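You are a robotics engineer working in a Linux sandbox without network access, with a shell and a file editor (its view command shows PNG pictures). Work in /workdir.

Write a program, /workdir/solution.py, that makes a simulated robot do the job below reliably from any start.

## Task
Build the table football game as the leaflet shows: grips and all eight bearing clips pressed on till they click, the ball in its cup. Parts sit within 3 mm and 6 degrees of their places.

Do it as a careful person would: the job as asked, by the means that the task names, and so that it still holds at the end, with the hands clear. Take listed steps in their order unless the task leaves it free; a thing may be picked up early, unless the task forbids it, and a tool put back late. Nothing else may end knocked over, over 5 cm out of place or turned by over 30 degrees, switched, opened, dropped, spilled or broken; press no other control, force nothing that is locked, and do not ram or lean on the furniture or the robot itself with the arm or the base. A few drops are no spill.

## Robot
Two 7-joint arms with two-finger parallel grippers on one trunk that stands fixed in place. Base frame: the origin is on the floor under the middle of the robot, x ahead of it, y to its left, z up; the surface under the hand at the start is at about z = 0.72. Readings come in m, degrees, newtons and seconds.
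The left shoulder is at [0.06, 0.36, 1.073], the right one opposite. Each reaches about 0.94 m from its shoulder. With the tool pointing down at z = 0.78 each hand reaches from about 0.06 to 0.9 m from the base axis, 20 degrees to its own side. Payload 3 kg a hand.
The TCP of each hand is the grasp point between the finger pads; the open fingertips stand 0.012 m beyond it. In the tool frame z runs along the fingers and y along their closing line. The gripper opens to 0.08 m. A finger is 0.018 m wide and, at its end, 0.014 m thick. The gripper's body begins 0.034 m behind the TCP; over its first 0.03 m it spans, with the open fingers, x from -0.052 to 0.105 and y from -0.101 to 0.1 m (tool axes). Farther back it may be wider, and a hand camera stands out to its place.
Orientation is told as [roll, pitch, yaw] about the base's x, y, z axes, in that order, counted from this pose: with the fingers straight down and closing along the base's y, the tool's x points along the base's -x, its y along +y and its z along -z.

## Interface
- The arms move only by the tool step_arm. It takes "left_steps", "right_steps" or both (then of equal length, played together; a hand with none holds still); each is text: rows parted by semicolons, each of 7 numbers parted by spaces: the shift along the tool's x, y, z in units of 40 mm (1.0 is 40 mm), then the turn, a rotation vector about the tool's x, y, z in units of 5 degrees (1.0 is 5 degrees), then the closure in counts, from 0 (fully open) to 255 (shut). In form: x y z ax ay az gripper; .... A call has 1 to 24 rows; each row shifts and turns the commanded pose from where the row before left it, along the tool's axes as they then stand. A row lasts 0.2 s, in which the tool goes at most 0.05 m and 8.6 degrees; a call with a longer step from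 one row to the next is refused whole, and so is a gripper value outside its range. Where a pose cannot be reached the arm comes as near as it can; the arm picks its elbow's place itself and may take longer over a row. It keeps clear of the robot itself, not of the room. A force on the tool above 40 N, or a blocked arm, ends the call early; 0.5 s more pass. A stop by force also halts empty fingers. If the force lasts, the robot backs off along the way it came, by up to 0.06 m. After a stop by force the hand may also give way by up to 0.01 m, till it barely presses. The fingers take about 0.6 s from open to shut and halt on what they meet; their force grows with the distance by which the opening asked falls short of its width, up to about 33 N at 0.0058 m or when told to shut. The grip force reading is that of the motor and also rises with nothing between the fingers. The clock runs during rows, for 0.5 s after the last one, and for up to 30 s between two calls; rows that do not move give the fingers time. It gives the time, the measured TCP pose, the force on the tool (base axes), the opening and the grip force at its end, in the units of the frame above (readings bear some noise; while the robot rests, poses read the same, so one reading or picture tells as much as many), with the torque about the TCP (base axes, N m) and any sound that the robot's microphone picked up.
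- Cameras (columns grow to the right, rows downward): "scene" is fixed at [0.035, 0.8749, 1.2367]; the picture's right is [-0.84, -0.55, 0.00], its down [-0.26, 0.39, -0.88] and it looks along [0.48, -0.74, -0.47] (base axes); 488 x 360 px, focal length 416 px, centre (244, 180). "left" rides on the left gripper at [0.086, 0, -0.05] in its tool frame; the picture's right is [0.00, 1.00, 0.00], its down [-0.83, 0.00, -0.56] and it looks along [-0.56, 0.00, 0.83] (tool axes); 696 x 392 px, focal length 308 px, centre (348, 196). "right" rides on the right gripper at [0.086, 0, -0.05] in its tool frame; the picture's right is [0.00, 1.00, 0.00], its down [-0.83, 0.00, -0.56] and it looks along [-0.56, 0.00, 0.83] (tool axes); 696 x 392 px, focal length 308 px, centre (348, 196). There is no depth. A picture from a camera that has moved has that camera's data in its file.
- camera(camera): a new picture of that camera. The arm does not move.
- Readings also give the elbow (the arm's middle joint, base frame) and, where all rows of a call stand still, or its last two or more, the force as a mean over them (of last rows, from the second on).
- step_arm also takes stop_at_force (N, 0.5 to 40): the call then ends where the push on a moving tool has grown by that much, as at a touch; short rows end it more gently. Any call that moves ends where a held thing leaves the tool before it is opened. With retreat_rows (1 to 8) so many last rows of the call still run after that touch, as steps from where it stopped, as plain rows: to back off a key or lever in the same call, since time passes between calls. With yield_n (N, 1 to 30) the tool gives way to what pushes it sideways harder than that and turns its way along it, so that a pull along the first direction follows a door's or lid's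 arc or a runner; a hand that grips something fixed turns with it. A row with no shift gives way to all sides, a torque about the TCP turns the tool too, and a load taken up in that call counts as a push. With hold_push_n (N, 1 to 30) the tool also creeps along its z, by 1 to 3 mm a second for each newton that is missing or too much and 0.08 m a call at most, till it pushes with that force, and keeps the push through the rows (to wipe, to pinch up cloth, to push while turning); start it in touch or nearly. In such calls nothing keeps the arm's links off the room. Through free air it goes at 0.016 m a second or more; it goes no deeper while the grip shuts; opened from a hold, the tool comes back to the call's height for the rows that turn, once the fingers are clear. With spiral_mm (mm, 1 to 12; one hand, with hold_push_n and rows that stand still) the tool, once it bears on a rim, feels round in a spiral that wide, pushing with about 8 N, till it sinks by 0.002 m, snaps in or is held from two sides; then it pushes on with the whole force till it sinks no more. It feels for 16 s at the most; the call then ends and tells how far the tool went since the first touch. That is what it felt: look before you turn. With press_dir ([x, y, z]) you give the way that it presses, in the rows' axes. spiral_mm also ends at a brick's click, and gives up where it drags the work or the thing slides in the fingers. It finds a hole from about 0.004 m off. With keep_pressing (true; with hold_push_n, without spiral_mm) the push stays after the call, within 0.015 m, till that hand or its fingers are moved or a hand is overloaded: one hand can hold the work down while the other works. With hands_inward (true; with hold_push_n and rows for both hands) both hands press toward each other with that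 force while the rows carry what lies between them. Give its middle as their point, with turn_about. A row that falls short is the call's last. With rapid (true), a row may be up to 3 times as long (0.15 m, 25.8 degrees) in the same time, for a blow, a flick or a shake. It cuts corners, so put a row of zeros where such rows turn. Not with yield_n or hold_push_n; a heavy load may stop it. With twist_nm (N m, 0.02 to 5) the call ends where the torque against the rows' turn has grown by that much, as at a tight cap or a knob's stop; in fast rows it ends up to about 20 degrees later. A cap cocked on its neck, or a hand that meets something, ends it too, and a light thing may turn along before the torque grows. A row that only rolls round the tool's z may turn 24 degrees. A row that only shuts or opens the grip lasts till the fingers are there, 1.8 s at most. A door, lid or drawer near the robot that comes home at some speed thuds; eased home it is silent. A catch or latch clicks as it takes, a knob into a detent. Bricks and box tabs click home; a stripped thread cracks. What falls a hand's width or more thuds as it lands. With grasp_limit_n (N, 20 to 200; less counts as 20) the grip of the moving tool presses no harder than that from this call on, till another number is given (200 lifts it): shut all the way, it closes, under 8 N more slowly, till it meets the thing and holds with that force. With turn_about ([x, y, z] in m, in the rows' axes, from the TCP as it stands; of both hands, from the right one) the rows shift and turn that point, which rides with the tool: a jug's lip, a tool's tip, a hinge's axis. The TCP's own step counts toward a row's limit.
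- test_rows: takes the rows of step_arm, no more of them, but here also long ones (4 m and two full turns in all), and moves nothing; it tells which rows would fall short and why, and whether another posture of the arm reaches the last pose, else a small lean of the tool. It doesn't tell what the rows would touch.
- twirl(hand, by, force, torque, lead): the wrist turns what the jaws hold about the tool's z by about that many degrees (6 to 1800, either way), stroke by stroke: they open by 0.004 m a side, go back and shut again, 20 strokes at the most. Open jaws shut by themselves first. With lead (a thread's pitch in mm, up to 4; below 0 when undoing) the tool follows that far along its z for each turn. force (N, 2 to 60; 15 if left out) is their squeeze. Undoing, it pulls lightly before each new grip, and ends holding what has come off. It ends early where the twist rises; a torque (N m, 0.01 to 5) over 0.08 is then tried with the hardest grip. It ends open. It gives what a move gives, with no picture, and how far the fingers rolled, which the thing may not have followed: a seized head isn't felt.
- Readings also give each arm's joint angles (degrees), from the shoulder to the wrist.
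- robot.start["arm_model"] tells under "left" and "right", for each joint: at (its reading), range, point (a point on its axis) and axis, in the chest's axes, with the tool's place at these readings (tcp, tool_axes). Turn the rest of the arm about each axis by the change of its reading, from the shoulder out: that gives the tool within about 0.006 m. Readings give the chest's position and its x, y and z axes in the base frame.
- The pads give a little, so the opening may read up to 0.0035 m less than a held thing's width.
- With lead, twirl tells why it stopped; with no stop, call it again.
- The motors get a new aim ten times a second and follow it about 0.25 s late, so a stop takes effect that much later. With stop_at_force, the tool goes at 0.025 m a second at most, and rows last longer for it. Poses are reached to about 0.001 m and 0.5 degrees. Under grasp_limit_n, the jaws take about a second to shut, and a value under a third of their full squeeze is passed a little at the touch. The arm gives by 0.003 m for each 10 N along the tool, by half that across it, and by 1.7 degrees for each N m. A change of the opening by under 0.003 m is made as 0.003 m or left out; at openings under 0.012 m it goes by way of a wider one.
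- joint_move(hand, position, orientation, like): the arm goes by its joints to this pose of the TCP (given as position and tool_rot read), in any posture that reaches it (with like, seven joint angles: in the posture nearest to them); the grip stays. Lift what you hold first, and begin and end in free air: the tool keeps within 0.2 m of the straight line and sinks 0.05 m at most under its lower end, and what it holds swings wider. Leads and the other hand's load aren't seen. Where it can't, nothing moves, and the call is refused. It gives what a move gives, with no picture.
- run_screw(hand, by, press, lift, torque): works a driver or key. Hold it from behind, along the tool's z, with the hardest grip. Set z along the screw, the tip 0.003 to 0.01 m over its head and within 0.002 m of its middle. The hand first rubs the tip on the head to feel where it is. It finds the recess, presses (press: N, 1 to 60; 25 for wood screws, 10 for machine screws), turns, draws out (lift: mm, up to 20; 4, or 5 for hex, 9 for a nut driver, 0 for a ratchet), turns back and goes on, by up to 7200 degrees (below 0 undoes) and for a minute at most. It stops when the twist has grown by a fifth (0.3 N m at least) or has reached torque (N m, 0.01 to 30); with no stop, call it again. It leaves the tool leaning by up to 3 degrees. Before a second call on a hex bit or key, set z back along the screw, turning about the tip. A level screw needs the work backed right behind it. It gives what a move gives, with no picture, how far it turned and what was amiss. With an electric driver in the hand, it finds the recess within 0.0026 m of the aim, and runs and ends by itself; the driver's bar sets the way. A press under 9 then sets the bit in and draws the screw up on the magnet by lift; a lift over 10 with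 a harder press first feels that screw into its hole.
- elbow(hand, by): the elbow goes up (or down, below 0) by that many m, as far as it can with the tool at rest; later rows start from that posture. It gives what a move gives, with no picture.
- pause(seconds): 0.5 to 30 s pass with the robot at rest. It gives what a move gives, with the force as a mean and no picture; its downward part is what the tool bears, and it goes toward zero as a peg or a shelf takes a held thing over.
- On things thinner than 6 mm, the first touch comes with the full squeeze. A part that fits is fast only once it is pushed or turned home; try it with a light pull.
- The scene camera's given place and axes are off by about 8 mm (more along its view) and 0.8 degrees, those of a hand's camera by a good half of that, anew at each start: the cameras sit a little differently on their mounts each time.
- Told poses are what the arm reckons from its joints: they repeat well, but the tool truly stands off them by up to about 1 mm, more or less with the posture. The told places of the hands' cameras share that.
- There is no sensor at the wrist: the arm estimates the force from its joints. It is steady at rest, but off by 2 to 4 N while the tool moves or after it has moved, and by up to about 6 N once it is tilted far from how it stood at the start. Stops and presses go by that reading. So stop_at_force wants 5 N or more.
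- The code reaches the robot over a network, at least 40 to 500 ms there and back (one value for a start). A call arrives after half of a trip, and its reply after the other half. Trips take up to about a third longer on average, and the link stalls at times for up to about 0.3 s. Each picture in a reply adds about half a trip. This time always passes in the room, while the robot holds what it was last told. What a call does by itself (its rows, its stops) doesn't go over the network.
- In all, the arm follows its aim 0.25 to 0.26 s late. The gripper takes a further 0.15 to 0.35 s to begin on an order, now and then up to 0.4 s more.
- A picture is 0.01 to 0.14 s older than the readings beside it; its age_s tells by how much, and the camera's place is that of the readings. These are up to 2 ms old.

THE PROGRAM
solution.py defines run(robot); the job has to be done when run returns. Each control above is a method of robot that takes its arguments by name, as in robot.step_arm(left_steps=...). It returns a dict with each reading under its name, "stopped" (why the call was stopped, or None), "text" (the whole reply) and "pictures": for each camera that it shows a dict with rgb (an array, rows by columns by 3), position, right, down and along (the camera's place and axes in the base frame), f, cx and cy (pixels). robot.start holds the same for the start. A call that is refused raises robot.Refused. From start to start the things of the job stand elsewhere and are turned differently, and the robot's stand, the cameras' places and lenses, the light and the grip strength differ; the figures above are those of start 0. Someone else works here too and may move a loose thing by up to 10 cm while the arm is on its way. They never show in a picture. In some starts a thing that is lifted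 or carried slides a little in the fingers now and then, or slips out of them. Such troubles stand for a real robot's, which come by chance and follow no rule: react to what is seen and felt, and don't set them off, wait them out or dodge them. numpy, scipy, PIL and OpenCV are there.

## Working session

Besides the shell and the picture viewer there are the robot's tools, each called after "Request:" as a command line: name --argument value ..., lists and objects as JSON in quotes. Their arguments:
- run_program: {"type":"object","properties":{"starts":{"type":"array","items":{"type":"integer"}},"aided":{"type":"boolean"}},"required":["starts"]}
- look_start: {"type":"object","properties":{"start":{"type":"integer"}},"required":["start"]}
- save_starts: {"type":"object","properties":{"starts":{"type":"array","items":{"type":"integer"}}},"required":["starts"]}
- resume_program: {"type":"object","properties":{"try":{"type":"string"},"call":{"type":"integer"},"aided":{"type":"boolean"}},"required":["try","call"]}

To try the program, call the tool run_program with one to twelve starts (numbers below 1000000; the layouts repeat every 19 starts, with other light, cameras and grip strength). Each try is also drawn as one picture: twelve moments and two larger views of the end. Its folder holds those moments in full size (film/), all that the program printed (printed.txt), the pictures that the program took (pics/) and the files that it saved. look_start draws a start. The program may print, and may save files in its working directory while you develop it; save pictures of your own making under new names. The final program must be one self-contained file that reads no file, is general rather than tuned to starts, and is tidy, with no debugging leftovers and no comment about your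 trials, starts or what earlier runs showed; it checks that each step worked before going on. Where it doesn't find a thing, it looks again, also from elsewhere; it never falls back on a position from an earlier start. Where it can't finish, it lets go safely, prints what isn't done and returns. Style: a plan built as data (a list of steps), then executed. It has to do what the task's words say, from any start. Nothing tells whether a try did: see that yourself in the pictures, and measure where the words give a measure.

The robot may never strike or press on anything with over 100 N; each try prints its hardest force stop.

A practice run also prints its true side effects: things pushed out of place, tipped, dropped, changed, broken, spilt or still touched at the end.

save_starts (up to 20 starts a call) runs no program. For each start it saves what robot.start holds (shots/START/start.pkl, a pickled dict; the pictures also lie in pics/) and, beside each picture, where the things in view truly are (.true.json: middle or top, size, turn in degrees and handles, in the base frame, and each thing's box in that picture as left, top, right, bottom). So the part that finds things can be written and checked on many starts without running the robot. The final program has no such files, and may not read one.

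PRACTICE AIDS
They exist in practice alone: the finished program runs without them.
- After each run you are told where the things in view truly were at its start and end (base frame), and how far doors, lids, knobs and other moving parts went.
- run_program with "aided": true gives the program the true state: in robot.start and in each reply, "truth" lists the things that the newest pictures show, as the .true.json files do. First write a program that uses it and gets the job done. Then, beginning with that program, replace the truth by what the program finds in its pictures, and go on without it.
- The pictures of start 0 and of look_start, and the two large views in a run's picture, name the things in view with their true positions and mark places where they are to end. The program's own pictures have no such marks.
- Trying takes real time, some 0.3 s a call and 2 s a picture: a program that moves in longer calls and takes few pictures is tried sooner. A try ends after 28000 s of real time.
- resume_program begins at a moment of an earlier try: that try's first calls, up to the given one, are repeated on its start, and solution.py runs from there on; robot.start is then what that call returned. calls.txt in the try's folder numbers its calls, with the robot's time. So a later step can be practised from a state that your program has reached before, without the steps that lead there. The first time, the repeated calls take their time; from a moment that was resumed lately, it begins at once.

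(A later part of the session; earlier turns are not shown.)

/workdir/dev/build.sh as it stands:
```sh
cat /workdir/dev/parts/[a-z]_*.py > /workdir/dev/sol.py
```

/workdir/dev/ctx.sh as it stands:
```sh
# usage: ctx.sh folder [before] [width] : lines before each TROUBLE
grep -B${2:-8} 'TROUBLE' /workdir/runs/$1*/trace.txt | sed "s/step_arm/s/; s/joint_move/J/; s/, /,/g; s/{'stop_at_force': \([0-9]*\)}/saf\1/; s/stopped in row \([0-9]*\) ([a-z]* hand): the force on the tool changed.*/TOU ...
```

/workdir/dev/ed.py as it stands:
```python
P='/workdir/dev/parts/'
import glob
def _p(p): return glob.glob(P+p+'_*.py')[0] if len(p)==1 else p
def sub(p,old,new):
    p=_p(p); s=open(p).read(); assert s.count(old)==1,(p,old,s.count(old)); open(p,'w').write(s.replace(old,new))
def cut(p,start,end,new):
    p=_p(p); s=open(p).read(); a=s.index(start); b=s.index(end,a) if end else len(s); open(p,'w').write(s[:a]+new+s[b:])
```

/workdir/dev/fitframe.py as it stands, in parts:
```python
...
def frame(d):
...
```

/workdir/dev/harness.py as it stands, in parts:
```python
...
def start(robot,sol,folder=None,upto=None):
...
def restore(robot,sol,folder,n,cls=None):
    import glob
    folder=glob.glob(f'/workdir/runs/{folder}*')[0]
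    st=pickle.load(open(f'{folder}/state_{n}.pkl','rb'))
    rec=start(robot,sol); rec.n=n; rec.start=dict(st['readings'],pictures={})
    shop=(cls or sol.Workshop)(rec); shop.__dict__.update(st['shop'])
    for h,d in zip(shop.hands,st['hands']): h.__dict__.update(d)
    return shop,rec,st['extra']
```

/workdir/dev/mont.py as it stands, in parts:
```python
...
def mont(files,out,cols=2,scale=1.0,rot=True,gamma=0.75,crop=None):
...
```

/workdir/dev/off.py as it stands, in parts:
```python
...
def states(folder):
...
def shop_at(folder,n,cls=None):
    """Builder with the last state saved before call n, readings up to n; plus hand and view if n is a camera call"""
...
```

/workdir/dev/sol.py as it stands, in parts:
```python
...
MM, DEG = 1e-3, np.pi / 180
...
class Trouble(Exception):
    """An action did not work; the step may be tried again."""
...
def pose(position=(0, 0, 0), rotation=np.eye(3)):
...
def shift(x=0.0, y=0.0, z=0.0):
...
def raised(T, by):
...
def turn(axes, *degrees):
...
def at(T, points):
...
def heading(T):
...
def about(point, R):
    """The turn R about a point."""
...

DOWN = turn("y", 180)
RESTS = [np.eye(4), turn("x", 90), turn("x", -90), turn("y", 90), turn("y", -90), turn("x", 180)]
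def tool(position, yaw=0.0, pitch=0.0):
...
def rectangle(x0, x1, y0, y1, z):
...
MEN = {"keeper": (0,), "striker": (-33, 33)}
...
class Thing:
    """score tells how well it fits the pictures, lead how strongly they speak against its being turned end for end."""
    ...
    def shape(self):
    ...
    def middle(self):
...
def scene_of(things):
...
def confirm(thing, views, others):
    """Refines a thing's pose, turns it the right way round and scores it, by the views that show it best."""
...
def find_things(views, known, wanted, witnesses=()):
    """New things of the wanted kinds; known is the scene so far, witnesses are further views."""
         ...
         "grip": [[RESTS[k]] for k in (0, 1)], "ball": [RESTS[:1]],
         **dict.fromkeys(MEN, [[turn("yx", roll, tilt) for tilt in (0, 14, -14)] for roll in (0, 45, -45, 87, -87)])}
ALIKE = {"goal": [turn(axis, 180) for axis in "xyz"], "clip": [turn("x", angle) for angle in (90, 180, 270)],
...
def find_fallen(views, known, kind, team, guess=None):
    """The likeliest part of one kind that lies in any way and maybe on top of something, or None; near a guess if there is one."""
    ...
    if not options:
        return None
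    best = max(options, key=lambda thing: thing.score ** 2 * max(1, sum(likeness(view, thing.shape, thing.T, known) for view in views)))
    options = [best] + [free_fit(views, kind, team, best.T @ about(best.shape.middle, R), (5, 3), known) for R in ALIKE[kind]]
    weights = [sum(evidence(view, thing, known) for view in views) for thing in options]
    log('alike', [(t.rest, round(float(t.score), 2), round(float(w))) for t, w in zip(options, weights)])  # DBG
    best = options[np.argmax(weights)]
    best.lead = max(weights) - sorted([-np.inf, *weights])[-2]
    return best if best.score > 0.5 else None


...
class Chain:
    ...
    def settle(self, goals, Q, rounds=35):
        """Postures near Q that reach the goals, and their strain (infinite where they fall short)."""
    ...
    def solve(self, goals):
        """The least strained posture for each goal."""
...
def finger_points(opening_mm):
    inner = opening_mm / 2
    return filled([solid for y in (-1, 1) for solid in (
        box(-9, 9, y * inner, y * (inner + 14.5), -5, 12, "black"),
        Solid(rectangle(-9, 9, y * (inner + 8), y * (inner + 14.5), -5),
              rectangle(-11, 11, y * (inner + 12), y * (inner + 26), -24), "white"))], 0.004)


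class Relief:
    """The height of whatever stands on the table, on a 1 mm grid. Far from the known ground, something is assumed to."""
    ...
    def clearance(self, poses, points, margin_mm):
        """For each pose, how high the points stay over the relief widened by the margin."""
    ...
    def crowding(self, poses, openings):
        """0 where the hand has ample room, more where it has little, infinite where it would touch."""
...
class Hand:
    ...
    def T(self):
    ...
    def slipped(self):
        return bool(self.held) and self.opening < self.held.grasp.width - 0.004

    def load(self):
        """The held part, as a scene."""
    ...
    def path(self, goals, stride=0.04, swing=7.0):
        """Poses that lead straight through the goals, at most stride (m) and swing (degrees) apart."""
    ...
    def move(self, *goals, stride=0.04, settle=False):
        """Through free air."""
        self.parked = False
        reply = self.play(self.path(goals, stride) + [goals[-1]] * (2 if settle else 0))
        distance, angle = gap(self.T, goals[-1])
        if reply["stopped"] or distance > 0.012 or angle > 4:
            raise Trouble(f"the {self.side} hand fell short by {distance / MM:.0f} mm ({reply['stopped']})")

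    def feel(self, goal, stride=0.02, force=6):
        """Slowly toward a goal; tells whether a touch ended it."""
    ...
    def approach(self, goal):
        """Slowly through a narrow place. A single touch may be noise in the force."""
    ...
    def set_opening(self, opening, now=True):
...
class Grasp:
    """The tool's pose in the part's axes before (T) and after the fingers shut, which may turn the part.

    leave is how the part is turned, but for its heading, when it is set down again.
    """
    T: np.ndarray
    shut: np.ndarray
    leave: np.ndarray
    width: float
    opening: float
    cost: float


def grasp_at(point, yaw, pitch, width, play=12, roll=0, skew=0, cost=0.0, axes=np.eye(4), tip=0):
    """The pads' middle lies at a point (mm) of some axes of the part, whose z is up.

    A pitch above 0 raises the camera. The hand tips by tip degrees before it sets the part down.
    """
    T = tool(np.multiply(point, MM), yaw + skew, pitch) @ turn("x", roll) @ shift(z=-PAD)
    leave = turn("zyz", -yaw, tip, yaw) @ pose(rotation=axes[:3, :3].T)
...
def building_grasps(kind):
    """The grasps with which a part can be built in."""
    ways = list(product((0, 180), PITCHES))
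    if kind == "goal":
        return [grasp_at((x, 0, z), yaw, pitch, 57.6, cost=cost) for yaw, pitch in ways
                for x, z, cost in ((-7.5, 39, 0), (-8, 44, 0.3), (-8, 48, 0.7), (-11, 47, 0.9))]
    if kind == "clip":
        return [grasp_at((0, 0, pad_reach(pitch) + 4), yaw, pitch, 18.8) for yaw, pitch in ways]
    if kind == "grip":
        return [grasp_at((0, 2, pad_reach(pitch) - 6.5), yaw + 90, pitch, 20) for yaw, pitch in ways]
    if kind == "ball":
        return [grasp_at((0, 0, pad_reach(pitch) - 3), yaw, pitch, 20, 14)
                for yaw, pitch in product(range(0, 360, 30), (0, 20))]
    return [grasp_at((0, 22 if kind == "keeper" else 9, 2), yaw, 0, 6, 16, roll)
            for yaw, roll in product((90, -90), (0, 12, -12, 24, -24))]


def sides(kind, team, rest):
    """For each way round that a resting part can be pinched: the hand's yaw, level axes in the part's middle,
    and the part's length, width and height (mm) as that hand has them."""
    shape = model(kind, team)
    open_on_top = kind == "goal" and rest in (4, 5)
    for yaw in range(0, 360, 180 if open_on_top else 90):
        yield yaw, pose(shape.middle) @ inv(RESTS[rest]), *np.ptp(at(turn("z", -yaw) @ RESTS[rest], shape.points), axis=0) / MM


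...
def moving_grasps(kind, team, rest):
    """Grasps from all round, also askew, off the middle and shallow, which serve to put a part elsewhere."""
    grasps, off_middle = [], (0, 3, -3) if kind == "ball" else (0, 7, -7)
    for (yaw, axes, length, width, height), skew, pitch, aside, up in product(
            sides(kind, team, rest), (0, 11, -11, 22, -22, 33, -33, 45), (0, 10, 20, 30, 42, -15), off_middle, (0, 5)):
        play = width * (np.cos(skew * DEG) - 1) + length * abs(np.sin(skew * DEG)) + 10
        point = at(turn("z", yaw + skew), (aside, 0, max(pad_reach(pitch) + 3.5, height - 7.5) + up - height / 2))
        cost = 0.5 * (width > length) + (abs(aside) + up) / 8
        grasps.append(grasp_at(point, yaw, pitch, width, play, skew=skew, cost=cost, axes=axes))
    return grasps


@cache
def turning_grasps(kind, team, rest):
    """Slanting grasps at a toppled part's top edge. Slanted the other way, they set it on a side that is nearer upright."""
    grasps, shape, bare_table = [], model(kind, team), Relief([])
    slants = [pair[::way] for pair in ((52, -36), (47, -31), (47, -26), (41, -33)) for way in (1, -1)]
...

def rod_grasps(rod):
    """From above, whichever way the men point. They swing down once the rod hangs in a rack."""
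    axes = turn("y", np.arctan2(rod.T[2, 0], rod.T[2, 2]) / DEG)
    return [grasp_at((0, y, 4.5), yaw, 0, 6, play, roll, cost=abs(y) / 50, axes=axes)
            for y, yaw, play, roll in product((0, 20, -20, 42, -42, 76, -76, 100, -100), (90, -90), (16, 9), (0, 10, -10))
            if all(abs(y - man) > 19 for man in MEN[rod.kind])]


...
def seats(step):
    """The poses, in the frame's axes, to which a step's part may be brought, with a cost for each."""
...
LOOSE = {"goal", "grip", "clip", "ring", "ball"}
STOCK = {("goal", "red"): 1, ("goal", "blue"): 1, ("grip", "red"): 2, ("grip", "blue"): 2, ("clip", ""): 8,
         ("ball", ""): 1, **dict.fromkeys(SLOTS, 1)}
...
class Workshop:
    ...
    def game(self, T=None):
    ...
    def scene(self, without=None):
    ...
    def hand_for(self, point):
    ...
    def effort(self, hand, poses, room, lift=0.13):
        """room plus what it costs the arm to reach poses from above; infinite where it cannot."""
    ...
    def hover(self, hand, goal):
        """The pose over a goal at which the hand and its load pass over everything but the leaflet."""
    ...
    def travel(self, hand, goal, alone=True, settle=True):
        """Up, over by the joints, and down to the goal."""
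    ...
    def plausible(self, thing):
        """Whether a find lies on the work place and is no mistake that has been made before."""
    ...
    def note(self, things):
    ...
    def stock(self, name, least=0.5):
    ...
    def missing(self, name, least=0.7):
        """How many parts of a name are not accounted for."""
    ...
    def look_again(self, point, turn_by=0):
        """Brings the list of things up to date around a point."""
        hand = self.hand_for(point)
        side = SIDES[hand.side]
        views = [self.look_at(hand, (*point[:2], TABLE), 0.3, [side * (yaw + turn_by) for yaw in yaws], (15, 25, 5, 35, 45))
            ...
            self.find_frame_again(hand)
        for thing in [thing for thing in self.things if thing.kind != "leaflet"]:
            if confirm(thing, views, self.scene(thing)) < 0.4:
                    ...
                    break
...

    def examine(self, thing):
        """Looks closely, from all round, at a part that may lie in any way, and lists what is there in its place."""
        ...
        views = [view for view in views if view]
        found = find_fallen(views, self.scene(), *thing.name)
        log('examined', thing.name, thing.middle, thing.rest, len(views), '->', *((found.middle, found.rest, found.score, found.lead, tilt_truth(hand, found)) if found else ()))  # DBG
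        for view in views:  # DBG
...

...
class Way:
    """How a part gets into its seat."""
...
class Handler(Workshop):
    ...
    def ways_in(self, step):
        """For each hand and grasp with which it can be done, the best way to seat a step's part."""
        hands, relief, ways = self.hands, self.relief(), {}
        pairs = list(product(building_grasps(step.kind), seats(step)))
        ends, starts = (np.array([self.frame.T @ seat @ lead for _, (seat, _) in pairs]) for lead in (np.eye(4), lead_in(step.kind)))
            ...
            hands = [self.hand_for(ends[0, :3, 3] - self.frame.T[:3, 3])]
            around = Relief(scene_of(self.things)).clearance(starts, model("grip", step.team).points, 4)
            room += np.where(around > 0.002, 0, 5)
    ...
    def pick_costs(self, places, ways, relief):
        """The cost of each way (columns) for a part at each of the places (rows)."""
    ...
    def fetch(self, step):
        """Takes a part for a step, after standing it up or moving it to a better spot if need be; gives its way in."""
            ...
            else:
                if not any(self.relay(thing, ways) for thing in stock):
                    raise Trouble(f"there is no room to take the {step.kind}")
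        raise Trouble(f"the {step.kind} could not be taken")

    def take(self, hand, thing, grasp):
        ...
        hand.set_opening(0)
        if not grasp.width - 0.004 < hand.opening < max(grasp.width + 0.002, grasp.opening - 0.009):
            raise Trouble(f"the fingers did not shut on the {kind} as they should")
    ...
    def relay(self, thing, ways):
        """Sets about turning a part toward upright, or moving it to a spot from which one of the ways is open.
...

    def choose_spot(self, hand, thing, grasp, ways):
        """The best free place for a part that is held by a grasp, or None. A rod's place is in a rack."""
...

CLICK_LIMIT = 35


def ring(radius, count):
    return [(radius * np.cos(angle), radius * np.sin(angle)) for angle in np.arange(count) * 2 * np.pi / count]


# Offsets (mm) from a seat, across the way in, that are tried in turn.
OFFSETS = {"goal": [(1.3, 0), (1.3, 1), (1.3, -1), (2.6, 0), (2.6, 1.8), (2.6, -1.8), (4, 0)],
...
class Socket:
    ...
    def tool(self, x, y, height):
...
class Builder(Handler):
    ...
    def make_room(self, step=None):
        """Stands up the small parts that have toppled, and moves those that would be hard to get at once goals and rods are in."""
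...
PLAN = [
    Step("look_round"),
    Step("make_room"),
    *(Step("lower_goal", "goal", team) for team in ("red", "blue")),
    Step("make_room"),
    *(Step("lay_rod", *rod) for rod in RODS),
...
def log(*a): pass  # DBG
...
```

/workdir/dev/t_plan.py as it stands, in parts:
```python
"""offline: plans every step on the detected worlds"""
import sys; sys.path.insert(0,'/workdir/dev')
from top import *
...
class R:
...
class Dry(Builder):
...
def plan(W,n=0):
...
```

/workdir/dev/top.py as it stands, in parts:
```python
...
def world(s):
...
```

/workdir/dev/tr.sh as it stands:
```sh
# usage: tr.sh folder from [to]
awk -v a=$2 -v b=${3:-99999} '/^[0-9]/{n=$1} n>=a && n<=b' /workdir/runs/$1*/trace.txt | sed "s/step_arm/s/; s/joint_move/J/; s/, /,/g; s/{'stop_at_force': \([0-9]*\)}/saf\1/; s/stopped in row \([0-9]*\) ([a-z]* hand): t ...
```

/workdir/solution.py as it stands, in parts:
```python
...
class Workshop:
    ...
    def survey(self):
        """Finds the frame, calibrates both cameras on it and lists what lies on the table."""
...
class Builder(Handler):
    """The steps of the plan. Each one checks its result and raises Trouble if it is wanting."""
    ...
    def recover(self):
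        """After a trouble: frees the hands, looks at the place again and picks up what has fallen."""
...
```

```bash
cd /workdir; export OMP_NUM_THREADS=1 OPENBLAS_NUM_THREADS=1; python - <<'EOF'
import sys; sys.path.insert(0,'/workdir/dev')
from ed import *
# arm
sub('e','''        if reply["stopped"] or distance > 0.012 or angle > 4:
            raise''','''        if reply["stopped"] or distance > 0.012 or angle > 4:
            self.aim = self.T
            raise''')
sub('e','rectangle(-11, 11, y * (inner + 12), y * (inner + 26), -24)','rectangle(-12, 12, y * (inner + 14), y * (inner + 32), -34)')
sub('e','return bool(self.held) and self.opening < self.held.grasp.width - 0.004','return bool(self.held) and self.opening < self.held.grasp.least')
# grasps
sub('f','''    cost: float


def grasp_at''','''    cost: float

    @property
    def least(self):
        """The opening under which the fingers cannot be holding the part."""
        return max(self.width - 0.004, self.width / 2)


def grasp_at''')
sub('f','((-7.5, 39, 0), (-8, 44, 0.3), (-8, 48, 0.7), (-11, 47, 0.9))','((-8.5, 39, 0), (-11, 39, 0.3), (-8.5, 44, 1), (-11, 44, 1.3), (-9.5, 47.5, 2))')
sub('f','''        grasps.append(grasp_at(point, yaw, pitch, width, play, skew=skew, cost=cost, axes=axes))
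    return grasps
''','''        grasps.append(grasp_at(point, yaw, pitch, width, play, skew=skew, cost=cost, axes=axes))
    if open_on_top(kind, rest):
        _, axes, length, width, height = next(sides(kind, team, rest))
        walls = ((0, width / 2 - 1.5, 0), (0, 1.5 - width / 2, 0), (1.5 - length / 2, 0, 90))
        grasps += [grasp_at((x, y, height / 2 - depth), yaw + flip, pitch, 3.5, 14, cost=2.5 - depth / 8, axes=axes)
                   for (x, y, yaw), flip, pitch, depth in product(walls, (0, 180), (0, 15, -15), (8, 2))]
    return grasps
''')
sub('f','''    """Grasps from all round, also askew, off the middle and shallow, which serve to put a part elsewhere."""''',
'''    """Grasps from all round, also askew, off the middle, shallow or by one wall, which serve to put a part elsewhere."""''')
sub('f','''def sides(kind, team, rest):''','''def open_on_top(kind, rest):
    return kind == "goal" and rest in (4, 5)


def sides(kind, team, rest):''')
sub('f','''    open_on_top = kind == "goal" and rest in (4, 5)
    for yaw in range(0, 360, 180 if open_on_top else 90):''','''    for yaw in range(0, 360, 180 if open_on_top(kind, rest) else 90):''')
sub('h','if not grasp.width - 0.004 < hand.opening <','if not grasp.least < hand.opening <')
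# finding
sub('d','for tilt in (0, 14, -14)]','for tilt in (0, 14, -14, 30, -30)]')
sub('d','return best if best.score > 0.5 else None','return best if best.score > 0.5 and (kind != "clip" or best.lead > 35 or not guess) else None')
# shop
cut('g','''        for thing in [thing for thing in self.things if thing.kind != "leaflet"]:''','    def examine','''        for thing in [thing for thing in self.things if thing.kind != "leaflet" and np.linalg.norm(thing.middle[:2] - point[:2]) < 0.25]:
            steady = thing.kind not in LOOSE and thing.name not in self.fallen
            if confirm(thing, views, self.scene(thing)) < (0.25 if steady else 0.4):
                log('gone', thing.kind, thing.T[:3, 3], thing.score)  # DBG
                self.things.remove(thing)
        for name in sorted(self.fallen):
            for _ in range(self.missing(name)):
                thing = find_fallen(views, self.scene(), *name)
                if not thing or not self.plausible(thing):
                    break
                self.examine(thing)
        self.note(find_things(views, self.scene(), {"rack"}))
        for thing in sorted(find_things(views, self.scene(), LOOSE), key=lambda thing: -thing.score):
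            wanted = thing.name in STOCK and self.missing(thing.name) > 0
            if wanted and self.fallen and self.plausible(thing):
                self.examine(thing)
            elif wanted or thing.score > 0.7:
                self.note([thing])

''')
sub('g','found = find_fallen(views, self.scene(), *thing.name)\n        log','found = len(views) > 1 and find_fallen(views, self.scene(), *thing.name, thing)\n        log')
# handling
sub('h','''        hands, relief, ways = self.hands, self.relief(), {}
''','''        hands, ways = self.hands, {}
        others = scene_of(thing for thing in self.things if thing.name != (step.kind, step.team))
        relief = Relief(others + self.game(), self.ground)
''')
sub('h','around = Relief(scene_of(self.things)).clearance','around = Relief(others).clearance')
sub('h','''                if not any(self.relay(thing, ways) for thing in stock):
                    raise Trouble(f"there is no room to take the {step.kind}")
''','''                if not any(self.relay(thing, ways) for thing in stock):
                    self.drag(stock[0])
''')
sub('h','''    def choose_spot(self''','''    def drag(self, thing):
        """Presses the shut fingers on a part that they cannot get round, and draws it to where they can."""
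        relief, hand = self.relief(thing), self.hand_for(thing.middle)
        top = (*thing.middle[:2], at(thing.T, thing.shape.points)[:, 2].max() + 0.012)
        pushes = np.array([tool(top, yaw) for yaw in range(0, 360, 30)])
        grasps = [] if thing.kind in MEN or open_on_top(thing.kind, thing.rest) else moving_grasps(*thing.name, thing.rest)[::7]
        options = []
        for x, y in ring(0.04, 12) if grasps else []:
            way = np.array([shift(x * share, y * share) for share in (0.25, 0.5, 1)])
            room = np.max([relief.crowding(raised(T @ pushes, -0.003), 0) for T in way], 0)
            costs = self.effort(hand, pushes, room)
            if np.isfinite(costs.min()) and relief.clearance(way @ thing.T, thing.shape.points, 0).min() > -0.002:
                after = relief.crowding(way[-1] @ thing.T @ [grasp.T for grasp in grasps], [grasp.opening for grasp in grasps])
                options.append((np.exp(-after).sum(), way[-1], pushes[costs.argmin()]))
        if not options:
            raise Trouble(f"there is no room to take the {thing.kind}")
        _, move, push = max(options, key=lambda option: option[0])
        log('drag', thing.name, thing.middle, move[:3, 3], len(options))  # DBG
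        hand.set_opening(0, now=False)
        self.travel(hand, self.hover(hand, push))
        hand.approach(raised(push, 0.006))
        hand.feel(raised(push, -0.005), 0.003)
        pressing = raised(hand.T, -0.002)
        hand.move(pressing, move @ pressing, stride=0.004)
        hand.move(self.hover(hand, hand.aim))
        thing.T = move @ thing.T
        self.examine(thing)

    def choose_spot(self''')
sub('i','''def ring(radius, count):
    return [(radius * np.cos(angle), radius * np.sin(angle)) for angle in np.arange(count) * 2 * np.pi / count]


''','')
sub('i','CLICK_LIMIT = 35\n\n\n','CLICK_LIMIT = 35\n\n')
sub('a','''DOWN = turn("y", 180)''','''def ring(radius, count):
    return [(radius * np.cos(angle), radius * np.sin(angle)) for angle in np.arange(count) * 2 * np.pi / count]


DOWN = turn("y", 180)''')
EOF
sh dev/build.sh; cat dev/t_plan.py | head -40; python - <<'EOF'
import sys; sys.path.insert(0,'/workdir/dev')
from off import *
import sol
sol.log=lambda *a: print('  log',*a)
for f,n,name in (('022_start14',195,('goal','red')),('022_start17',946,('goal','blue')),('022_start2',502,('keeper','red'))):
    shop,_,_=shop_at(f,n)
    th=shop.stock(name)[0]
    shop.take=lambda hand,thing,g: print(f,'take',hand.side,g.T[:3,3]*1000,g.width,g.cost)
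    step=next(s for s in PLAN if (s.kind,s.team)==name)
    ways=shop.ways_in(step); print([(w.hand.side,np.round(w.grasp.T[:3,3]*1000).tolist(),round(w.cost+w.grasp.cost,2)) for w in sorted(ways,key=lambda w:w.cost+w.grasp.cost)[:6]])
    print(shop.relay(th,ways))
EOF
```

```text
"""offline: plans every step on the detected worlds"""
import sys; sys.path.insert(0,'/workdir/dev')
from top import *
from multiprocessing import Pool
cv2.setNumThreads(1)
class R:
    Refused=Exception
    def __init__(s,n): s.start=pickle.load(open(f'/workdir/shots/{n}/start.pkl','rb'))
class Dry(Builder):
    out=''
    def search(s,*a,**k): pass
    def take(s,hand,thing,grasp):
        s.cost=s.pick_costs([thing.T],[Way(0,hand,grasp)],s.relief(thing))[0,0]
        s.things.remove(thing); hand.held=Load(thing.kind,thing.team,inv(grasp.shut),thing.score,0,grasp); return True
    def set_down(s,hand,place):
        l=hand.held; hand.held=None; s.things.append(Thing(l.kind,l.team,place,l.score)); s.out+=f' <{l.kind[:2]}{s.cost:.1f}>'
def plan(W,n=0):
    shop=Dry(R(n)); shop.frame=W[0]; shop.things=[t for t in W[1:] if t.kind not in LOOSE]; shop.edge=0.25; shop.note([t for t in W[1:] if t.kind in LOOSE]); t0=time.time()
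    for step in PLAN:
        try:
            if step.action=='make_room': shop.make_room(step)
            if not step.kind: continue
            way=shop.fetch(step); way.hand.held=None; shop.built[step]=Thing(step.kind,step.team,seats(step)[0][0])
            if shop.cost>2.2 or way.cost>2.2: shop.out+=f' {step.kind[:2]}{shop.cost:.1f}/{way.cost:.1f}'
        except Trouble as e: shop.out+=f' [{e}]'
    return f'{time.time()-t0:.0f}s'+shop.out
def one(n): return f'{n}: '+plan(world(n),n)
if __name__=='__main__':
    with Pool(2) as p:
        for l in p.imap(one,[int(a) for a in sys.argv[1:]] or range(19)): print(l,flush=True)
[('right', [-8.0, 0.0, 42.0], np.float64(0.33)), ('right', [-8.0, -0.0, 42.0], np.float64(0.33)), ('left', [-8.0, 0.0, 42.0], np.float64(0.36)), ('left', [-8.0, -0.0, 42.0], np.float64(0.37)), ('right', [-11.0, 0.0, 42.0], np.float64(0.63)), ('right', [-11.0, -0.0, 42.0], np.float64(0.63))]
022_start14 take right [17.5 27.3 23.8] 0.0035 2.25
True
[('left', [-11.0, -0.0, 42.0], np.float64(0.62)), ('right', [-11.0, -0.0, 42.0], np.float64(0.63)), ('left', [-12.0, 0.0, 42.0], np.float64(1.1)), ('left', [-8.0, -0.0, 42.0], np.float64(1.32)), ('left', [-8.0, 0.0, 42.0], np.float64(1.32)), ('right', [-8.0, -0.0, 42.0], np.float64(1.33))]
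022_start17 take right [17.5 27.3 23.8] 0.0035 2.25
True
[('right', [-0.0, 22.0, 5.0], np.float64(0.04)), ('left', [-0.0, 22.0, 5.0], np.float64(0.05)), ('right', [-1.0, 22.0, 5.0], np.float64(0.51)), ('left', [-1.0, 22.0, 5.0], np.float64(0.52)), ('left', [1.0, 22.0, 5.0], np.float64(0.59)), ('right', [1.0, 22.0, 5.0], np.float64(0.6))]
022_start2 take right [ 2.3   20.     7.139] 0.006 0.4
True
```

```bash
cd /workdir; export OMP_NUM_THREADS=1 OPENBLAS_NUM_THREADS=1; time python dev/t_plan.py
```

```text
0: 8s <gr0.8> <cl1.9> <cl1.8> go3.3/0.4 cl3.4/0.0 <gr1.8> gr2.6/0.4
1: 8s <cl0.3> <ba1.0> <cl2.2> <cl4.7>
2: 10s <cl2.4> <cl2.9> <cl1.9> <cl1.4> <go1.7>
3: 8s <cl1.5> <cl0.0> <gr2.1>
4: 11s <gr3.7> <cl0.3> <cl0.3> <ba2.5> go3.3/0.4 gr3.0/0.4
5: 10s <gr1.2> <cl1.6> <cl1.8> go3.3/0.3
6: 8s <gr1.6> <cl2.6> <go0.3> [no clip is to be seen] [no clip is to be seen]
7: 9s <cl1.8> <cl3.1> <cl2.3> <cl1.8>
8: 10s <cl3.2> <go2.1> <go0.5> [there is no room to take the clip]
9: 8s <cl1.7> <cl3.3> cl2.4/0.0
10: 8s <cl1.2> <cl1.6> cl2.2/0.4 gr2.7/3.3
11: 14s <gr0.5> <cl2.1> <cl0.7> <cl0.3> <ba0.7> <gr0.7> gr2.4/0.0 <gr0.8> gr2.3/0.1 <gr0.4>
12: 15s <gr1.7> <cl1.9> <ba1.1> <cl1.9> <gr2.8> <cl0.8> <cl1.2> <cl2.4> cl2.8/0.0 <gr0.3>
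13: 10s <gr0.3> <cl3.3> <cl2.3> <cl1.3> <cl2.4> go3.3/0.3 [no clip is to be seen]
14: 10s <cl2.4> <cl1.3> <cl0.0> <gr1.2> cl2.5/0.0 cl4.1/0.5
15: 10s <cl1.4> <cl0.3> <cl0.7> <cl2.2> go3.3/1.0 cl3.8/0.0 ba4.1/0.0
16: 8s <gr1.7> <gr1.2> go3.4/0.4 [no clip is to be seen]
17: 9s <cl2.4> <go0.3> <gr0.5>
18: 9s <cl1.3> <cl0.8> <cl0.3> <cl1.8> go3.3/0.3
real	1m36.327s
user	3m2.023s
sys	0m2.419s
```

```bash
cd /workdir; export OMP_NUM_THREADS=1 OPENBLAS_NUM_THREADS=1; cat dev/top.py | head -30; python - <<'EOF'
import sys; sys.path.insert(0,'/workdir/dev')
from t_plan import *
import json
W=world(8)
for t in W:
    if t.kind in('clip','leaflet','frame','rack'): print(t.kind,t.T[:3,3],round(t.score,2))
class D(Dry):
    def drag(s,t): print('stuck',t.T[:3,3],t.score); raise Trouble('x')
import t_plan; t_plan.Dry=D
print(plan(W,8))
EOF
```

```text
import sys; sys.path.insert(0,'/workdir/dev')
from off import *
def world(s):
    W=[Thing(*w) for w in pickle.load(open(f'/workdir/tmp/world{s}.pkl','rb'))]
    return [t for t in W if t.kind in('frame','leaflet','rack','keeper','striker') or (t.score>0.56 and abs(t.T[1,3])<0.6)]
def top(scene,px=0.5,label='',extra=()):
    im=np.full((int(800*px),int(1300*px),3),128,np.uint8)
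    solids=[(at(T,s.points),s.paint) for sh,T in scene for s in sh.solids]
    def P(p): return np.round(np.c_[(0.65-p[:,1]),(1.0-p[:,0])]*1000*px*16).astype(np.int32)
    for p,c in sorted(solids,key=lambda a:a[0][:,2].max()):
        cv2.fillConvexPoly(im,cv2.convexHull(P(p)),tuple(RGB[c][::-1].tolist()),cv2.LINE_AA,4)
    for p in extra: cv2.polylines(im,[P(p)],True,(0,255,255),1,cv2.LINE_AA,4)
    cv2.putText(im,label,(5,20),0,0.7,(0,255,255),2)
    return im
if __name__=='__main__':
    ims=[top(scene_of(world(s)),0.4,str(s)) for s in range(19)]
    mont(ims[:12],'/workdir/tmp/a.png',3,1,False,1)
    mont(ims[12:],'/workdir/tmp/b.png',3,1,False,1)
frame [0.668 0.008 0.72 ] 0.0
rack [ 0.72  -0.324  0.72 ] 0.65
rack [0.721 0.346 0.72 ] 0.58
leaflet [ 0.882 -0.044  0.72 ] 287.26
clip [ 0.483 -0.44   0.72 ] 0.93
clip [ 0.533 -0.39   0.72 ] 0.88
clip [ 0.576 -0.126  0.72 ] 0.79
clip [ 0.827 -0.154  0.72 ] 0.9
clip [0.237 0.136 0.72 ] 0.72
clip [0.494 0.382 0.72 ] 0.8
clip [0.512 0.299 0.72 ] 0.81
clip [0.637 0.402 0.72 ] 0.82
clip [0.872 0.337 0.72 ] 0.88
stuck [ 0.827 -0.154  0.72 ] 0.903959971067638
10s <cl3.2> <go2.1> <go0.5> [x]
```

```bash
cd /workdir; export OMP_NUM_THREADS=1 OPENBLAS_NUM_THREADS=1; grep -E "# take|set down" runs/021_start8/trace.txt | head -8 | cut -c1-130; python - <<'EOF'
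import sys; sys.path.insert(0,'/workdir/dev')
from t_plan import *
import sol
W=world(8)
shop=Dry(R(8)); shop.frame=W[0]; shop.things=[t for t in W[1:] if t.kind not in LOOSE]; shop.edge=0.25; shop.note([t for t in W[1:] if t.kind in LOOSE])
th=min(shop.things,key=lambda t:np.linalg.norm(t.T[:2,3]-[.827,-.154]))
G=moving_grasps('clip','',0); rel=shop.relief(th)
P=th.T@[g.T for g in G]; room=rel.crowding(P,[g.opening for g in G])
print(np.isfinite(room).sum(),len(G))
for h in shop.hands:
    e=shop.effort(h,P,room); print(h.side,np.isfinite(e).sum(),np.sort(e)[:5])
im=top(shop.scene(),0.8); cv2.imwrite('tmp/m.png',im[:450,300:900])
sol.log=lambda *a: print(*a)
for step in PLAN[1:5]:
    if step.action=='make_room': shop.make_room(step)
    else: way=shop.fetch(step); way.hand.held=None; shop.built[step]=Thing(step.kind,step.team,seats(step)[0][0])
    print(step,shop.out,th in shop.things)
EOF
```

```text
   # take right  clip [0.8269, -0.1553, 0.72] grasp [-0.0, 0.0, 20.5] 2.445 33
   # set down clip [0.5, -0.28, 0.72] 45.0
   # take right  clip [0.5762, -0.1272, 0.72] grasp [-0.48, 0.2, 21.88] 1.905 -22
   # set down clip [0.48, -0.22, 0.72] 180.0
   # take right red goal [0.69, -0.138, 0.72] grasp [-8.0, 0.0, 51.0] 0.7 0
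   # take left blue goal [0.5515, 0.2124, 0.72] grasp [-6.78, 0.0, 50.74] 1.66 0
   # take left blue goal [0.6396, 0.1711, 0.72] grasp [-0.52, 0.0, 43.05] 0.9 0
   # set down goal [0.5, 0.23, 0.72] 0.0
13 1152
left 0 [inf inf inf inf inf]
right 0 [inf inf inf inf inf]
make room  <cl3.2> True
lower red goal  <cl3.2> <go2.1> True
lower blue goal  <cl3.2> <go2.1> <go0.5> True
make room  <cl3.2> <go2.1> <go0.5> True
```

View /workdir/tmp/m.png

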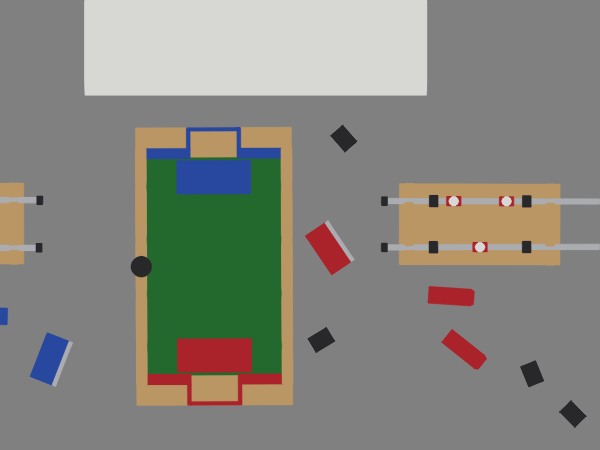

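```bash
cd /workdir; export OMP_NUM_THREADS=1 OPENBLAS_NUM_THREADS=1; grep -h "edge" runs/021_start8/trace.txt | head -2; python - <<'EOF'
import sys; sys.path.insert(0,'/workdir/dev')
from t_plan import *
import sol
s2,_,_=shop_at('021_start8',60); print([ (t.T[:3,3],heading(t.T)) for t in s2.things if t.kind=='leaflet'], s2.frame.T[:3,3])
W=world(8)
shop=Dry(R(8)); shop.frame=W[0]; shop.things=[t for t in W[1:] if t.kind not in LOOSE]; shop.edge=0.25; shop.note([t for t in W[1:] if t.kind in LOOSE])
print([ (t.T[:3,3],heading(t.T)) for t in shop.things if t.kind=='leaflet'])
th=min(shop.things,key=lambda t:np.linalg.norm(t.T[:2,3]-[.827,-.154]))
G=moving_grasps('clip','',0); rel=shop.relief(th)
P=th.T@[g.T for g in G]; room=rel.crowding(P,[g.opening for g in G])
h=shop.hands[1]
for k in np.flatnonzero(np.isfinite(room)):
    T=P[k]; q,s=h.chain.solve(T[None]); s2_=h.chain.settle(raised(T[None],.13),q,12)[1]
    print(k,np.round(T[:3,3]*1000),'rpy',np.round(Rotation.from_matrix((T@DOWN)[:3,:3]).as_euler('xyz',degrees=True)),room[k],s,s2_,np.round(np.degrees(q[0])))
EOF
```

```text
[(array([ 0.87 , -0.044,  0.72 ]), np.float64(0.0))] [0.667 0.008 0.72 ]
[(array([ 0.882, -0.044,  0.72 ]), np.float64(0.0))]
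1046 [ 834. -156.  735.] rpy [ -0.  -0. -16.] 0.3 [inf] [2.183] [15. 88. -0. 22.  0. 70. 31.]
1047 [ 834. -156.  740.] rpy [ -0.  -0. -16.] 0.3 [inf] [0.007] [15. 80. -1. 36.  1. 64. 30.]
1050 [ 828. -154.  737.] rpy [ -0.  10. -16.] 0.3 [inf] [inf] [14. 94.  1.  9.  3. 85. 29.]
1051 [ 828. -154.  742.] rpy [ -0.  10. -16.] 0.3 [inf] [inf] [14. 94.  1.  9.  4. 86. 29.]
1052 [ 835. -156.  737.] rpy [ -0.  10. -16.] 1.3 [inf] [inf] [13. 95.  2.  8.  3. 86. 29.]
1053 [ 835. -156.  742.] rpy [ -0.  10. -16.] 0.3 [inf] [inf] [13. 94.  2.  8.  3. 86. 29.]
1054 [ 821. -152.  737.] rpy [ -0.  10. -16.] 1.3 [inf] [inf] [14. 93.  1. 12.  4. 84. 29.]
1055 [ 821. -152.  742.] rpy [ -0.  10. -16.] 1.3 [inf] [inf] [14. 92.  1. 12.  4. 84. 29.]
1061 [ 822. -153.  743.] rpy [ -0.  20. -16.] 1.3 [inf] [inf] [12. 76.  2. 40.  7. 81. 27.]
1124 [ 835. -155.  737.] rpy [-0. 10. -4.] 1.3 [inf] [inf] [14. 74. -0. 45.  3. 70. 17.]
1125 [ 835. -155.  742.] rpy [-0. 10. -4.] 0.3 [inf] [inf] [14. 74. -0. 45.  3. 70. 17.]
1128 [ 828. -154.  738.] rpy [-0. 20. -4.] 1.3 [inf] [inf] [13. 79.  1. 35.  5. 85. 16.]
1129 [ 828. -154.  743.] rpy [-0. 20. -4.] 1.3 [inf] [inf] [13. 78.  1. 35.  5. 85. 16.]
```

```bash
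cd /workdir; export OMP_NUM_THREADS=1 OPENBLAS_NUM_THREADS=1; python - <<'EOF'
import sys; sys.path.insert(0,'/workdir/dev')
from ed import *
sub('f','(0, 7, -7)\n','(0, 6, -6, 11, -11)\n')
sub('f','(0, 10, 20, 30, 42, -15), off_middle','(0, 10, 20, 30, 42, -7, -15), off_middle')
sub('h','''                    self.drag(stock[0])
''','''                    raise Trouble(f"there is no room to take the {step.kind}")
''')
sub('h','''                        return True
        return False

    def drag''','''                        return True
        return thing.kind in ("goal", "clip", "grip") and not open_on_top(thing.kind, thing.rest) and self.drag(thing)

    def drag''')
cut('h','    def drag','    def choose_spot','''    def drag(self, thing):
        """Presses the shut fingers on a part that they cannot get round, and draws it to where they can; False if they cannot."""
        relief, hand = self.relief(thing), self.hand_for(thing.middle)
        top = (*thing.middle[:2], at(thing.T, thing.shape.points)[:, 2].max() + 0.012)
        pushes = np.array([tool(top, yaw, pitch) for yaw, pitch in product(range(0, 360, 10), (0, -7))])
        efforts = self.effort(hand, pushes, relief.crowding(raised(pushes, -0.003), 0))
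        grasps, options = moving_grasps(*thing.name, thing.rest)[::13], []
        for x, y in ring(0.04, 12):
            way = np.array([shift(x * share, y * share) for share in (0.25, 0.5, 1)])
            costs = efforts + np.max([relief.crowding(raised(T @ pushes, -0.003), 0) for T in way], 0)
            if np.isfinite(costs.min()) and relief.clearance(way @ thing.T, thing.shape.points, 0).min() > -0.002:
                after = self.pick_costs([way[-1] @ thing.T], [Way(0, hand, grasp) for grasp in grasps], relief)
                options.append((np.exp(-after).sum(), way[-1], pushes[costs.argmin()]))
        if not options:
            return False
        _, move, push = max(options, key=lambda option: option[0])
        log('drag', thing.name, thing.middle, move[:3, 3], len(options))  # DBG
        self.draw_along(hand, push, move)
        thing.T = move @ thing.T
        self.examine(thing)
        return True

    def draw_along(self, hand, push, move):
        hand.set_opening(0, now=False)
        self.travel(hand, self.hover(hand, push))
        hand.approach(raised(push, 0.006))
        hand.feel(raised(push, -0.005), 0.003)
        pressing = raised(hand.T, -0.002)
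        hand.move(pressing, move @ pressing, stride=0.004)
        hand.move(self.hover(hand, hand.aim))

''')
EOF
sh dev/build.sh
cat > dev/t_mc.py <<'EOF'
"""offline: plans on surveyed worlds with perturbed estimates; arg: seeds [move]"""
import sys; sys.path.insert(0,'/workdir/dev')
from t_plan import *
import copy,re
def surveyed(n):
    for f in sorted(glob.glob('/workdir/runs/02[0-9]_*/trace.txt'))[::-1]:
        d=f.split('/')[-2]
        if int(d.split('start')[1])%19==n and states(d):
            st=pickle.load(open(f'/workdir/runs/{d}/state_{states(d)[0]}.pkl','rb'))
            if st['extra']==1: return st
class MC(Dry):
    def draw_along(s,*a): s.out+=' DRAG'
    def examine(s,t): pass
def one(a):
    n,seed,move=a; st=surveyed(n); rng=np.random.default_rng(seed*100+n)
    class R: start=dict(st['readings']); Refused=Exception
    shop=MC(R); shop.__dict__.update(st['shop']); shop.edge=getattr(shop,'edge',0) or .25
    shop.things=[t for t in shop.things if t.kind=='leaflet' or (t.score>.6 and not(t.kind=='rack' and t.T[0,3]<.42))]
    for t in [shop.frame]+shop.things:
        s,a={'leaflet':(.007,1),'frame':(.0005,.2),'rack':(.001,.3),'keeper':(.001,.3),'striker':(.001,.3)}.get(t.kind,(.001,2))
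        t.T=shift(*rng.normal(0,s,2))@about(t.middle,turn('z',rng.normal(0,a)))@t.T
    if move:
        for t in rng.choice([t for t in shop.things if t.kind in('clip','grip','goal','ball')],2,replace=False):
            rel=Relief(shop.scene(t))
            for _ in range(50):
                T=shift(*ring(rng.uniform(.03,.1),36)[rng.integers(36)])@about(t.middle,turn('z',rng.uniform(-30,30)))@t.T
                if rel.clearance(T[None],t.shape.points,20)[0]>-.001 and shop.edge+.03<T[0,3]<.86: t.T=T; break
    for step in PLAN:
        try:
            if step.action=='make_room': shop.make_room(step)
            if not step.kind: continue
            way=shop.fetch(step); way.hand.held=None; shop.built[step]=Thing(step.kind,step.team,seats(step)[0][0])
        except Trouble as e: shop.out+=f' [{e}: {[np.round(t.middle[:2],2).tolist() for t in shop.stock((step.kind,step.team))]}]'
    return n,seed,shop.out
if __name__=='__main__':
    move=len(sys.argv)>2; moves=[]
    with Pool(2) as p:
        for n,seed,out in p.imap(one,[(n,s,move) for n in range(19) for s in range(int(sys.argv[1]))]):
            moves.append(out.count('<'))
            if '[' in out or 'DRAG' in out: print(n,seed,out,flush=True)
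    print(len(moves),'plans, relays',np.mean(moves))
EOF
time python dev/t_mc.py 4
```

```text
multiprocessing.pool.RemoteTraceback: 
"""
Traceback (most recent call last):
  File "/workdir/dev/t_mc.py", line 15, in one
    n,seed,move=a; st=surveyed(n); rng=np.random.default_rng(seed*100+n)
                      ~~~~~~~~^^^
  File "/workdir/dev/t_mc.py", line 9, in surveyed
    st=pickle.load(open(f'/workdir/runs/{d}/state_{states(d)[0]}.pkl','rb'))
                   ~~~~^^^^^^^^^^^^^^^^^^^^^^^^^^^^^^^^^^^^^^^^^^^^^^^^^^^^
FileNotFoundError: [Errno 2] No such file or directory: '/workdir/runs/022_start1/state_40.pkl'
"""

The above exception was the direct cause of the following exception:

Traceback (most recent call last):
  File "/workdir/dev/t_mc.py", line 38, in <module>
    for n,seed,out in p.imap(one,[(n,s,move) for n in range(19) for s in range(int(sys.argv[1]))]):
                      ~~~~~~^^^^^^^^^^^^^^^^^^^^^^^^^^^^^^^^^^^^^^^^^^^^^^^^^^^^^^^^^^^^^^^^^^^^^^
FileNotFoundError: [Errno 2] No such file or directory: '/workdir/runs/022_start1/state_40.pkl'

real	0m20.142s
user	0m38.515s
sys	0m1.041s
```

```bash
cd /workdir; export OMP_NUM_THREADS=1 OPENBLAS_NUM_THREADS=1; sed -i "s#glob.glob(f'/workdir/runs/{folder}\*#glob.glob(f'/workdir/runs/{folder}#g" dev/off.py dev/harness.py; sed -i 's#runs/$1\*/#runs/$1/#' dev/tr.sh dev/ctx.sh; time python dev/t_mc.py 4
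```

```text
5 1  <gr1.2> <cl2.6> <cl1.6> [there is no room to take the clip: [[0.72, -0.17]]]
12 1  <gr3.2> <cl1.9> <cl1.8> <cl1.3> <ba1.1> <cl0.7> <cl2.3> <cl4.9> DRAG <gr0.7>
13 3  <cl2.3> <cl2.9> <cl0.7> <cl1.1> <cl1.4> [there is no room to take the clip: [[0.76, 0.15]]]
76 plans, relays 4.276315789473684
real	6m27.711s
user	12m23.741s
sys	0m16.782s
```

```bash
cd /workdir; export OMP_NUM_THREADS=1 OPENBLAS_NUM_THREADS=1; python - <<'EOF'
import sys; sys.path.insert(0,'/workdir/dev')
import t_mc
from t_mc import *
ims=[]
class M2(MC):
    def relay(s,thing,ways):
        r=super().relay(thing,ways)
        if not r:
            rel=s.relief(thing); G=moving_grasps(*thing.name,0); P=thing.T@[g.T for g in G]; room=rel.crowding(P,[g.opening for g in G])
            print('no relay',thing.kind,thing.middle,len(s.built),'free',np.isfinite(room).sum(),[np.isfinite(s.effort(h,P,room)).sum() for h in s.hands])
            if len(s.built) in(0,2) or len(s.built)>6: ims.append(top(s.scene(),0.5,str(len(s.built)),[thing.middle+np.array([(x,y,0) for x,y in ring(.03,12)])])[:300,100:550])
        return r
t_mc.MC=M2
print(one((5,1,False))); print(one((13,3,False)))
mont(ims[:6],'tmp/m.png',3,1,False,1)
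EOF
```

```text
no relay clip [ 0.716 -0.174  0.729] 0 free 0 [np.int64(0), np.int64(0)]
no relay clip [ 0.716 -0.174  0.729] 2 free 0 [np.int64(0), np.int64(0)]
no relay clip [ 0.716 -0.174  0.729] 13 free 0 [np.int64(0), np.int64(0)]
(5, 1, ' <gr1.2> <cl2.6> <cl1.6> [there is no room to take the clip: [[0.72, -0.17]]]')
no relay clip [0.765 0.146 0.729] 0 free 0 [np.int64(0), np.int64(0)]
no relay clip [0.765 0.146 0.729] 2 free 0 [np.int64(0), np.int64(0)]
no relay clip [0.765 0.146 0.729] 13 free 0 [np.int64(0), np.int64(0)]
(13, 3, ' <cl2.3> <cl2.9> <cl0.7> <cl1.1> <cl1.4> [there is no room to take the clip: [[0.76, 0.15]]]')
```

View /workdir/tmp/m.png

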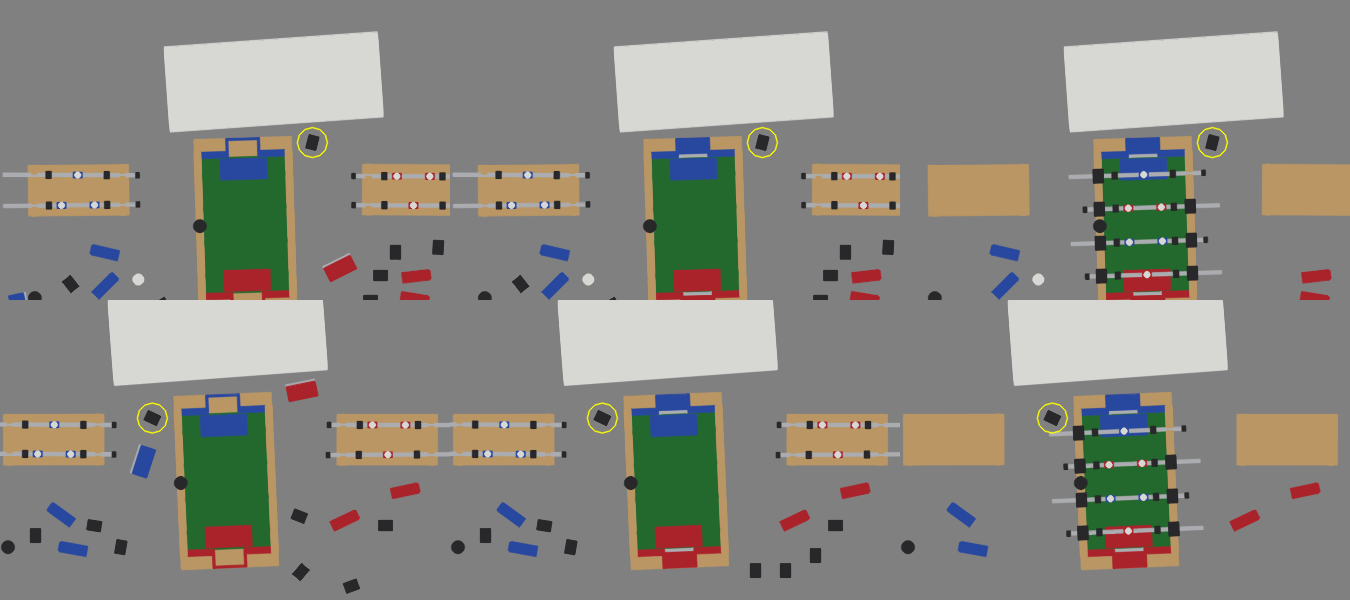

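```bash
cd /workdir; export OMP_NUM_THREADS=1 OPENBLAS_NUM_THREADS=1; python - <<'EOF'
import sys; sys.path.insert(0,'/workdir/dev')
from ed import *
sub('f','''def rod_grasps(rod):''','''@cache
def presses():
    """Poses of the shut hand, upright ones first, that have its lowest spot on the origin."""
    poses = []
    for roll, pitch, yaw in product((0, 12, -12, 23, -23), (0, -8, 15), range(0, 360, 10)):
        T = tool((0, 0, 0), yaw, pitch) @ turn("x", roll)
        points = at(T, finger_points(0))
        poses.append(pose(-points[points[:, 2] < points[:, 2].min() + 0.2 * MM].mean(0)) @ T)
    return np.array(poses)


def rod_grasps(rod):''')
sub('h','''        top = (*thing.middle[:2], at(thing.T, thing.shape.points)[:, 2].max() + 0.012)
        pushes = np.array([tool(top, yaw, pitch) for yaw, pitch in product(range(0, 360, 10), (0, -7))])
        efforts = self.effort(hand, pushes, relief.crowding(raised(pushes, -0.003), 0))
''','''        pushes = shift(*thing.middle[:2], at(thing.T, thing.shape.points)[:, 2].max()) @ presses()
        efforts = self.effort(hand, pushes, relief.crowding(pushes, 0) + np.linspace(0, 1, len(pushes)))
        pushes, efforts = pushes[efforts.argsort()[:30]], np.sort(efforts)[:30]
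''')
sub('h','relief.crowding(raised(T @ pushes, -0.003), 0)','relief.crowding(T @ pushes, 0)')
EOF
sh dev/build.sh; python - <<'EOF'
import sys; sys.path.insert(0,'/workdir/dev')
import t_mc,sol
from t_mc import *
sol.log=lambda *a: print(*a) if a[0]=='drag' else None
class M2(MC):
    def draw_along(s,hand,push,move): print('  push',push[:3,3],np.round(Rotation.from_matrix((push@DOWN)[:3,:3]).as_euler('xyz',degrees=True)),move[:2,3]); s.out+=' DRAG'
t_mc.MC=M2
for a in ((5,1,False),(13,3,False),(12,1,False)): t0=time.time(); print(one(a),time.time()-t0)
EOF
```

```text
drag ('clip', '') [ 0.716 -0.174  0.729] [-0.   -0.04  0.  ] 4
  push [ 0.712 -0.165  0.756] [23. 15. -0.] [-0.   -0.04]
drag ('clip', '') [ 0.716 -0.214  0.729] [-0.   -0.04  0.  ] 9
  push [ 0.71  -0.213  0.752] [  0.  15. -10.] [-0.   -0.04]
(5, 1, ' <gr1.2> <cl2.6> <cl1.6> DRAG DRAG') 10.079561471939087
drag ('clip', '') [0.765 0.146 0.729] [0.02  0.035 0.   ] 1
  push [0.761 0.139 0.755] [-23.   0. -30.] [0.02  0.035]
drag ('clip', '') [0.785 0.181 0.729] [0.   0.04 0.  ] 3
  push [0.777 0.172 0.753] [-12.  -0. -40.] [0.   0.04]
(13, 3, ' <cl2.3> <cl2.9> DRAG DRAG <cl2.2> <cl0.7> <cl1.1> <cl1.4>') 11.290135860443115
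drag ('grip', 'blue') [0.461 0.455 0.73 ] [-0.035  0.02   0.   ] 11
  push [0.461 0.455 0.752] [ 0. -0.  0.] [-0.035  0.02 ]
(12, 1, ' <gr3.2> <cl1.9> <cl1.8> <cl1.3> <ba1.1> <cl0.7> <cl2.3> <cl4.9> DRAG <gr0.9>') 15.647541761398315
```

```bash
cd /workdir; cat > dev/x_drag.py <<'EOF'
import sys; sys.path.insert(0,'/workdir/dev')
from drive import *
def run(robot):
    rec=harness.start(robot,sol); shop=sol.Builder(rec); shop.survey()
    P=sol.presses()
    for k,(kind,sel) in enumerate((('clip',slice(0,36)),('clip',slice(324,360)),('clip',slice(504,540)),('grip',slice(0,36)),('grip',slice(432,468)),('goal',slice(0,36)),('goal',slice(108,144)))):
        sol.presses=lambda: P[sel]
        c=[t for t in shop.things if t.kind==kind and t.score>.7]; t=c[k%len(c)]; before=t.middle
        try:
            ok=shop.drag(t); want=t.middle
            new=min(shop.things,key=lambda u:np.linalg.norm(u.middle-want))
            print(kind,sel.start,ok,'wanted',np.round((want-before)*1000),'got',np.round((new.middle-before)*1000),new.kind,new.rest,round(new.score,2))
        except sol.Trouble as e: print(kind,sel.start,e); shop.recover()
EOF
printf 'import sys\nsys.path.insert(0,"/workdir/dev")\nfrom x_drag import run\n' > solution.py
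```

```text
(no output)
```

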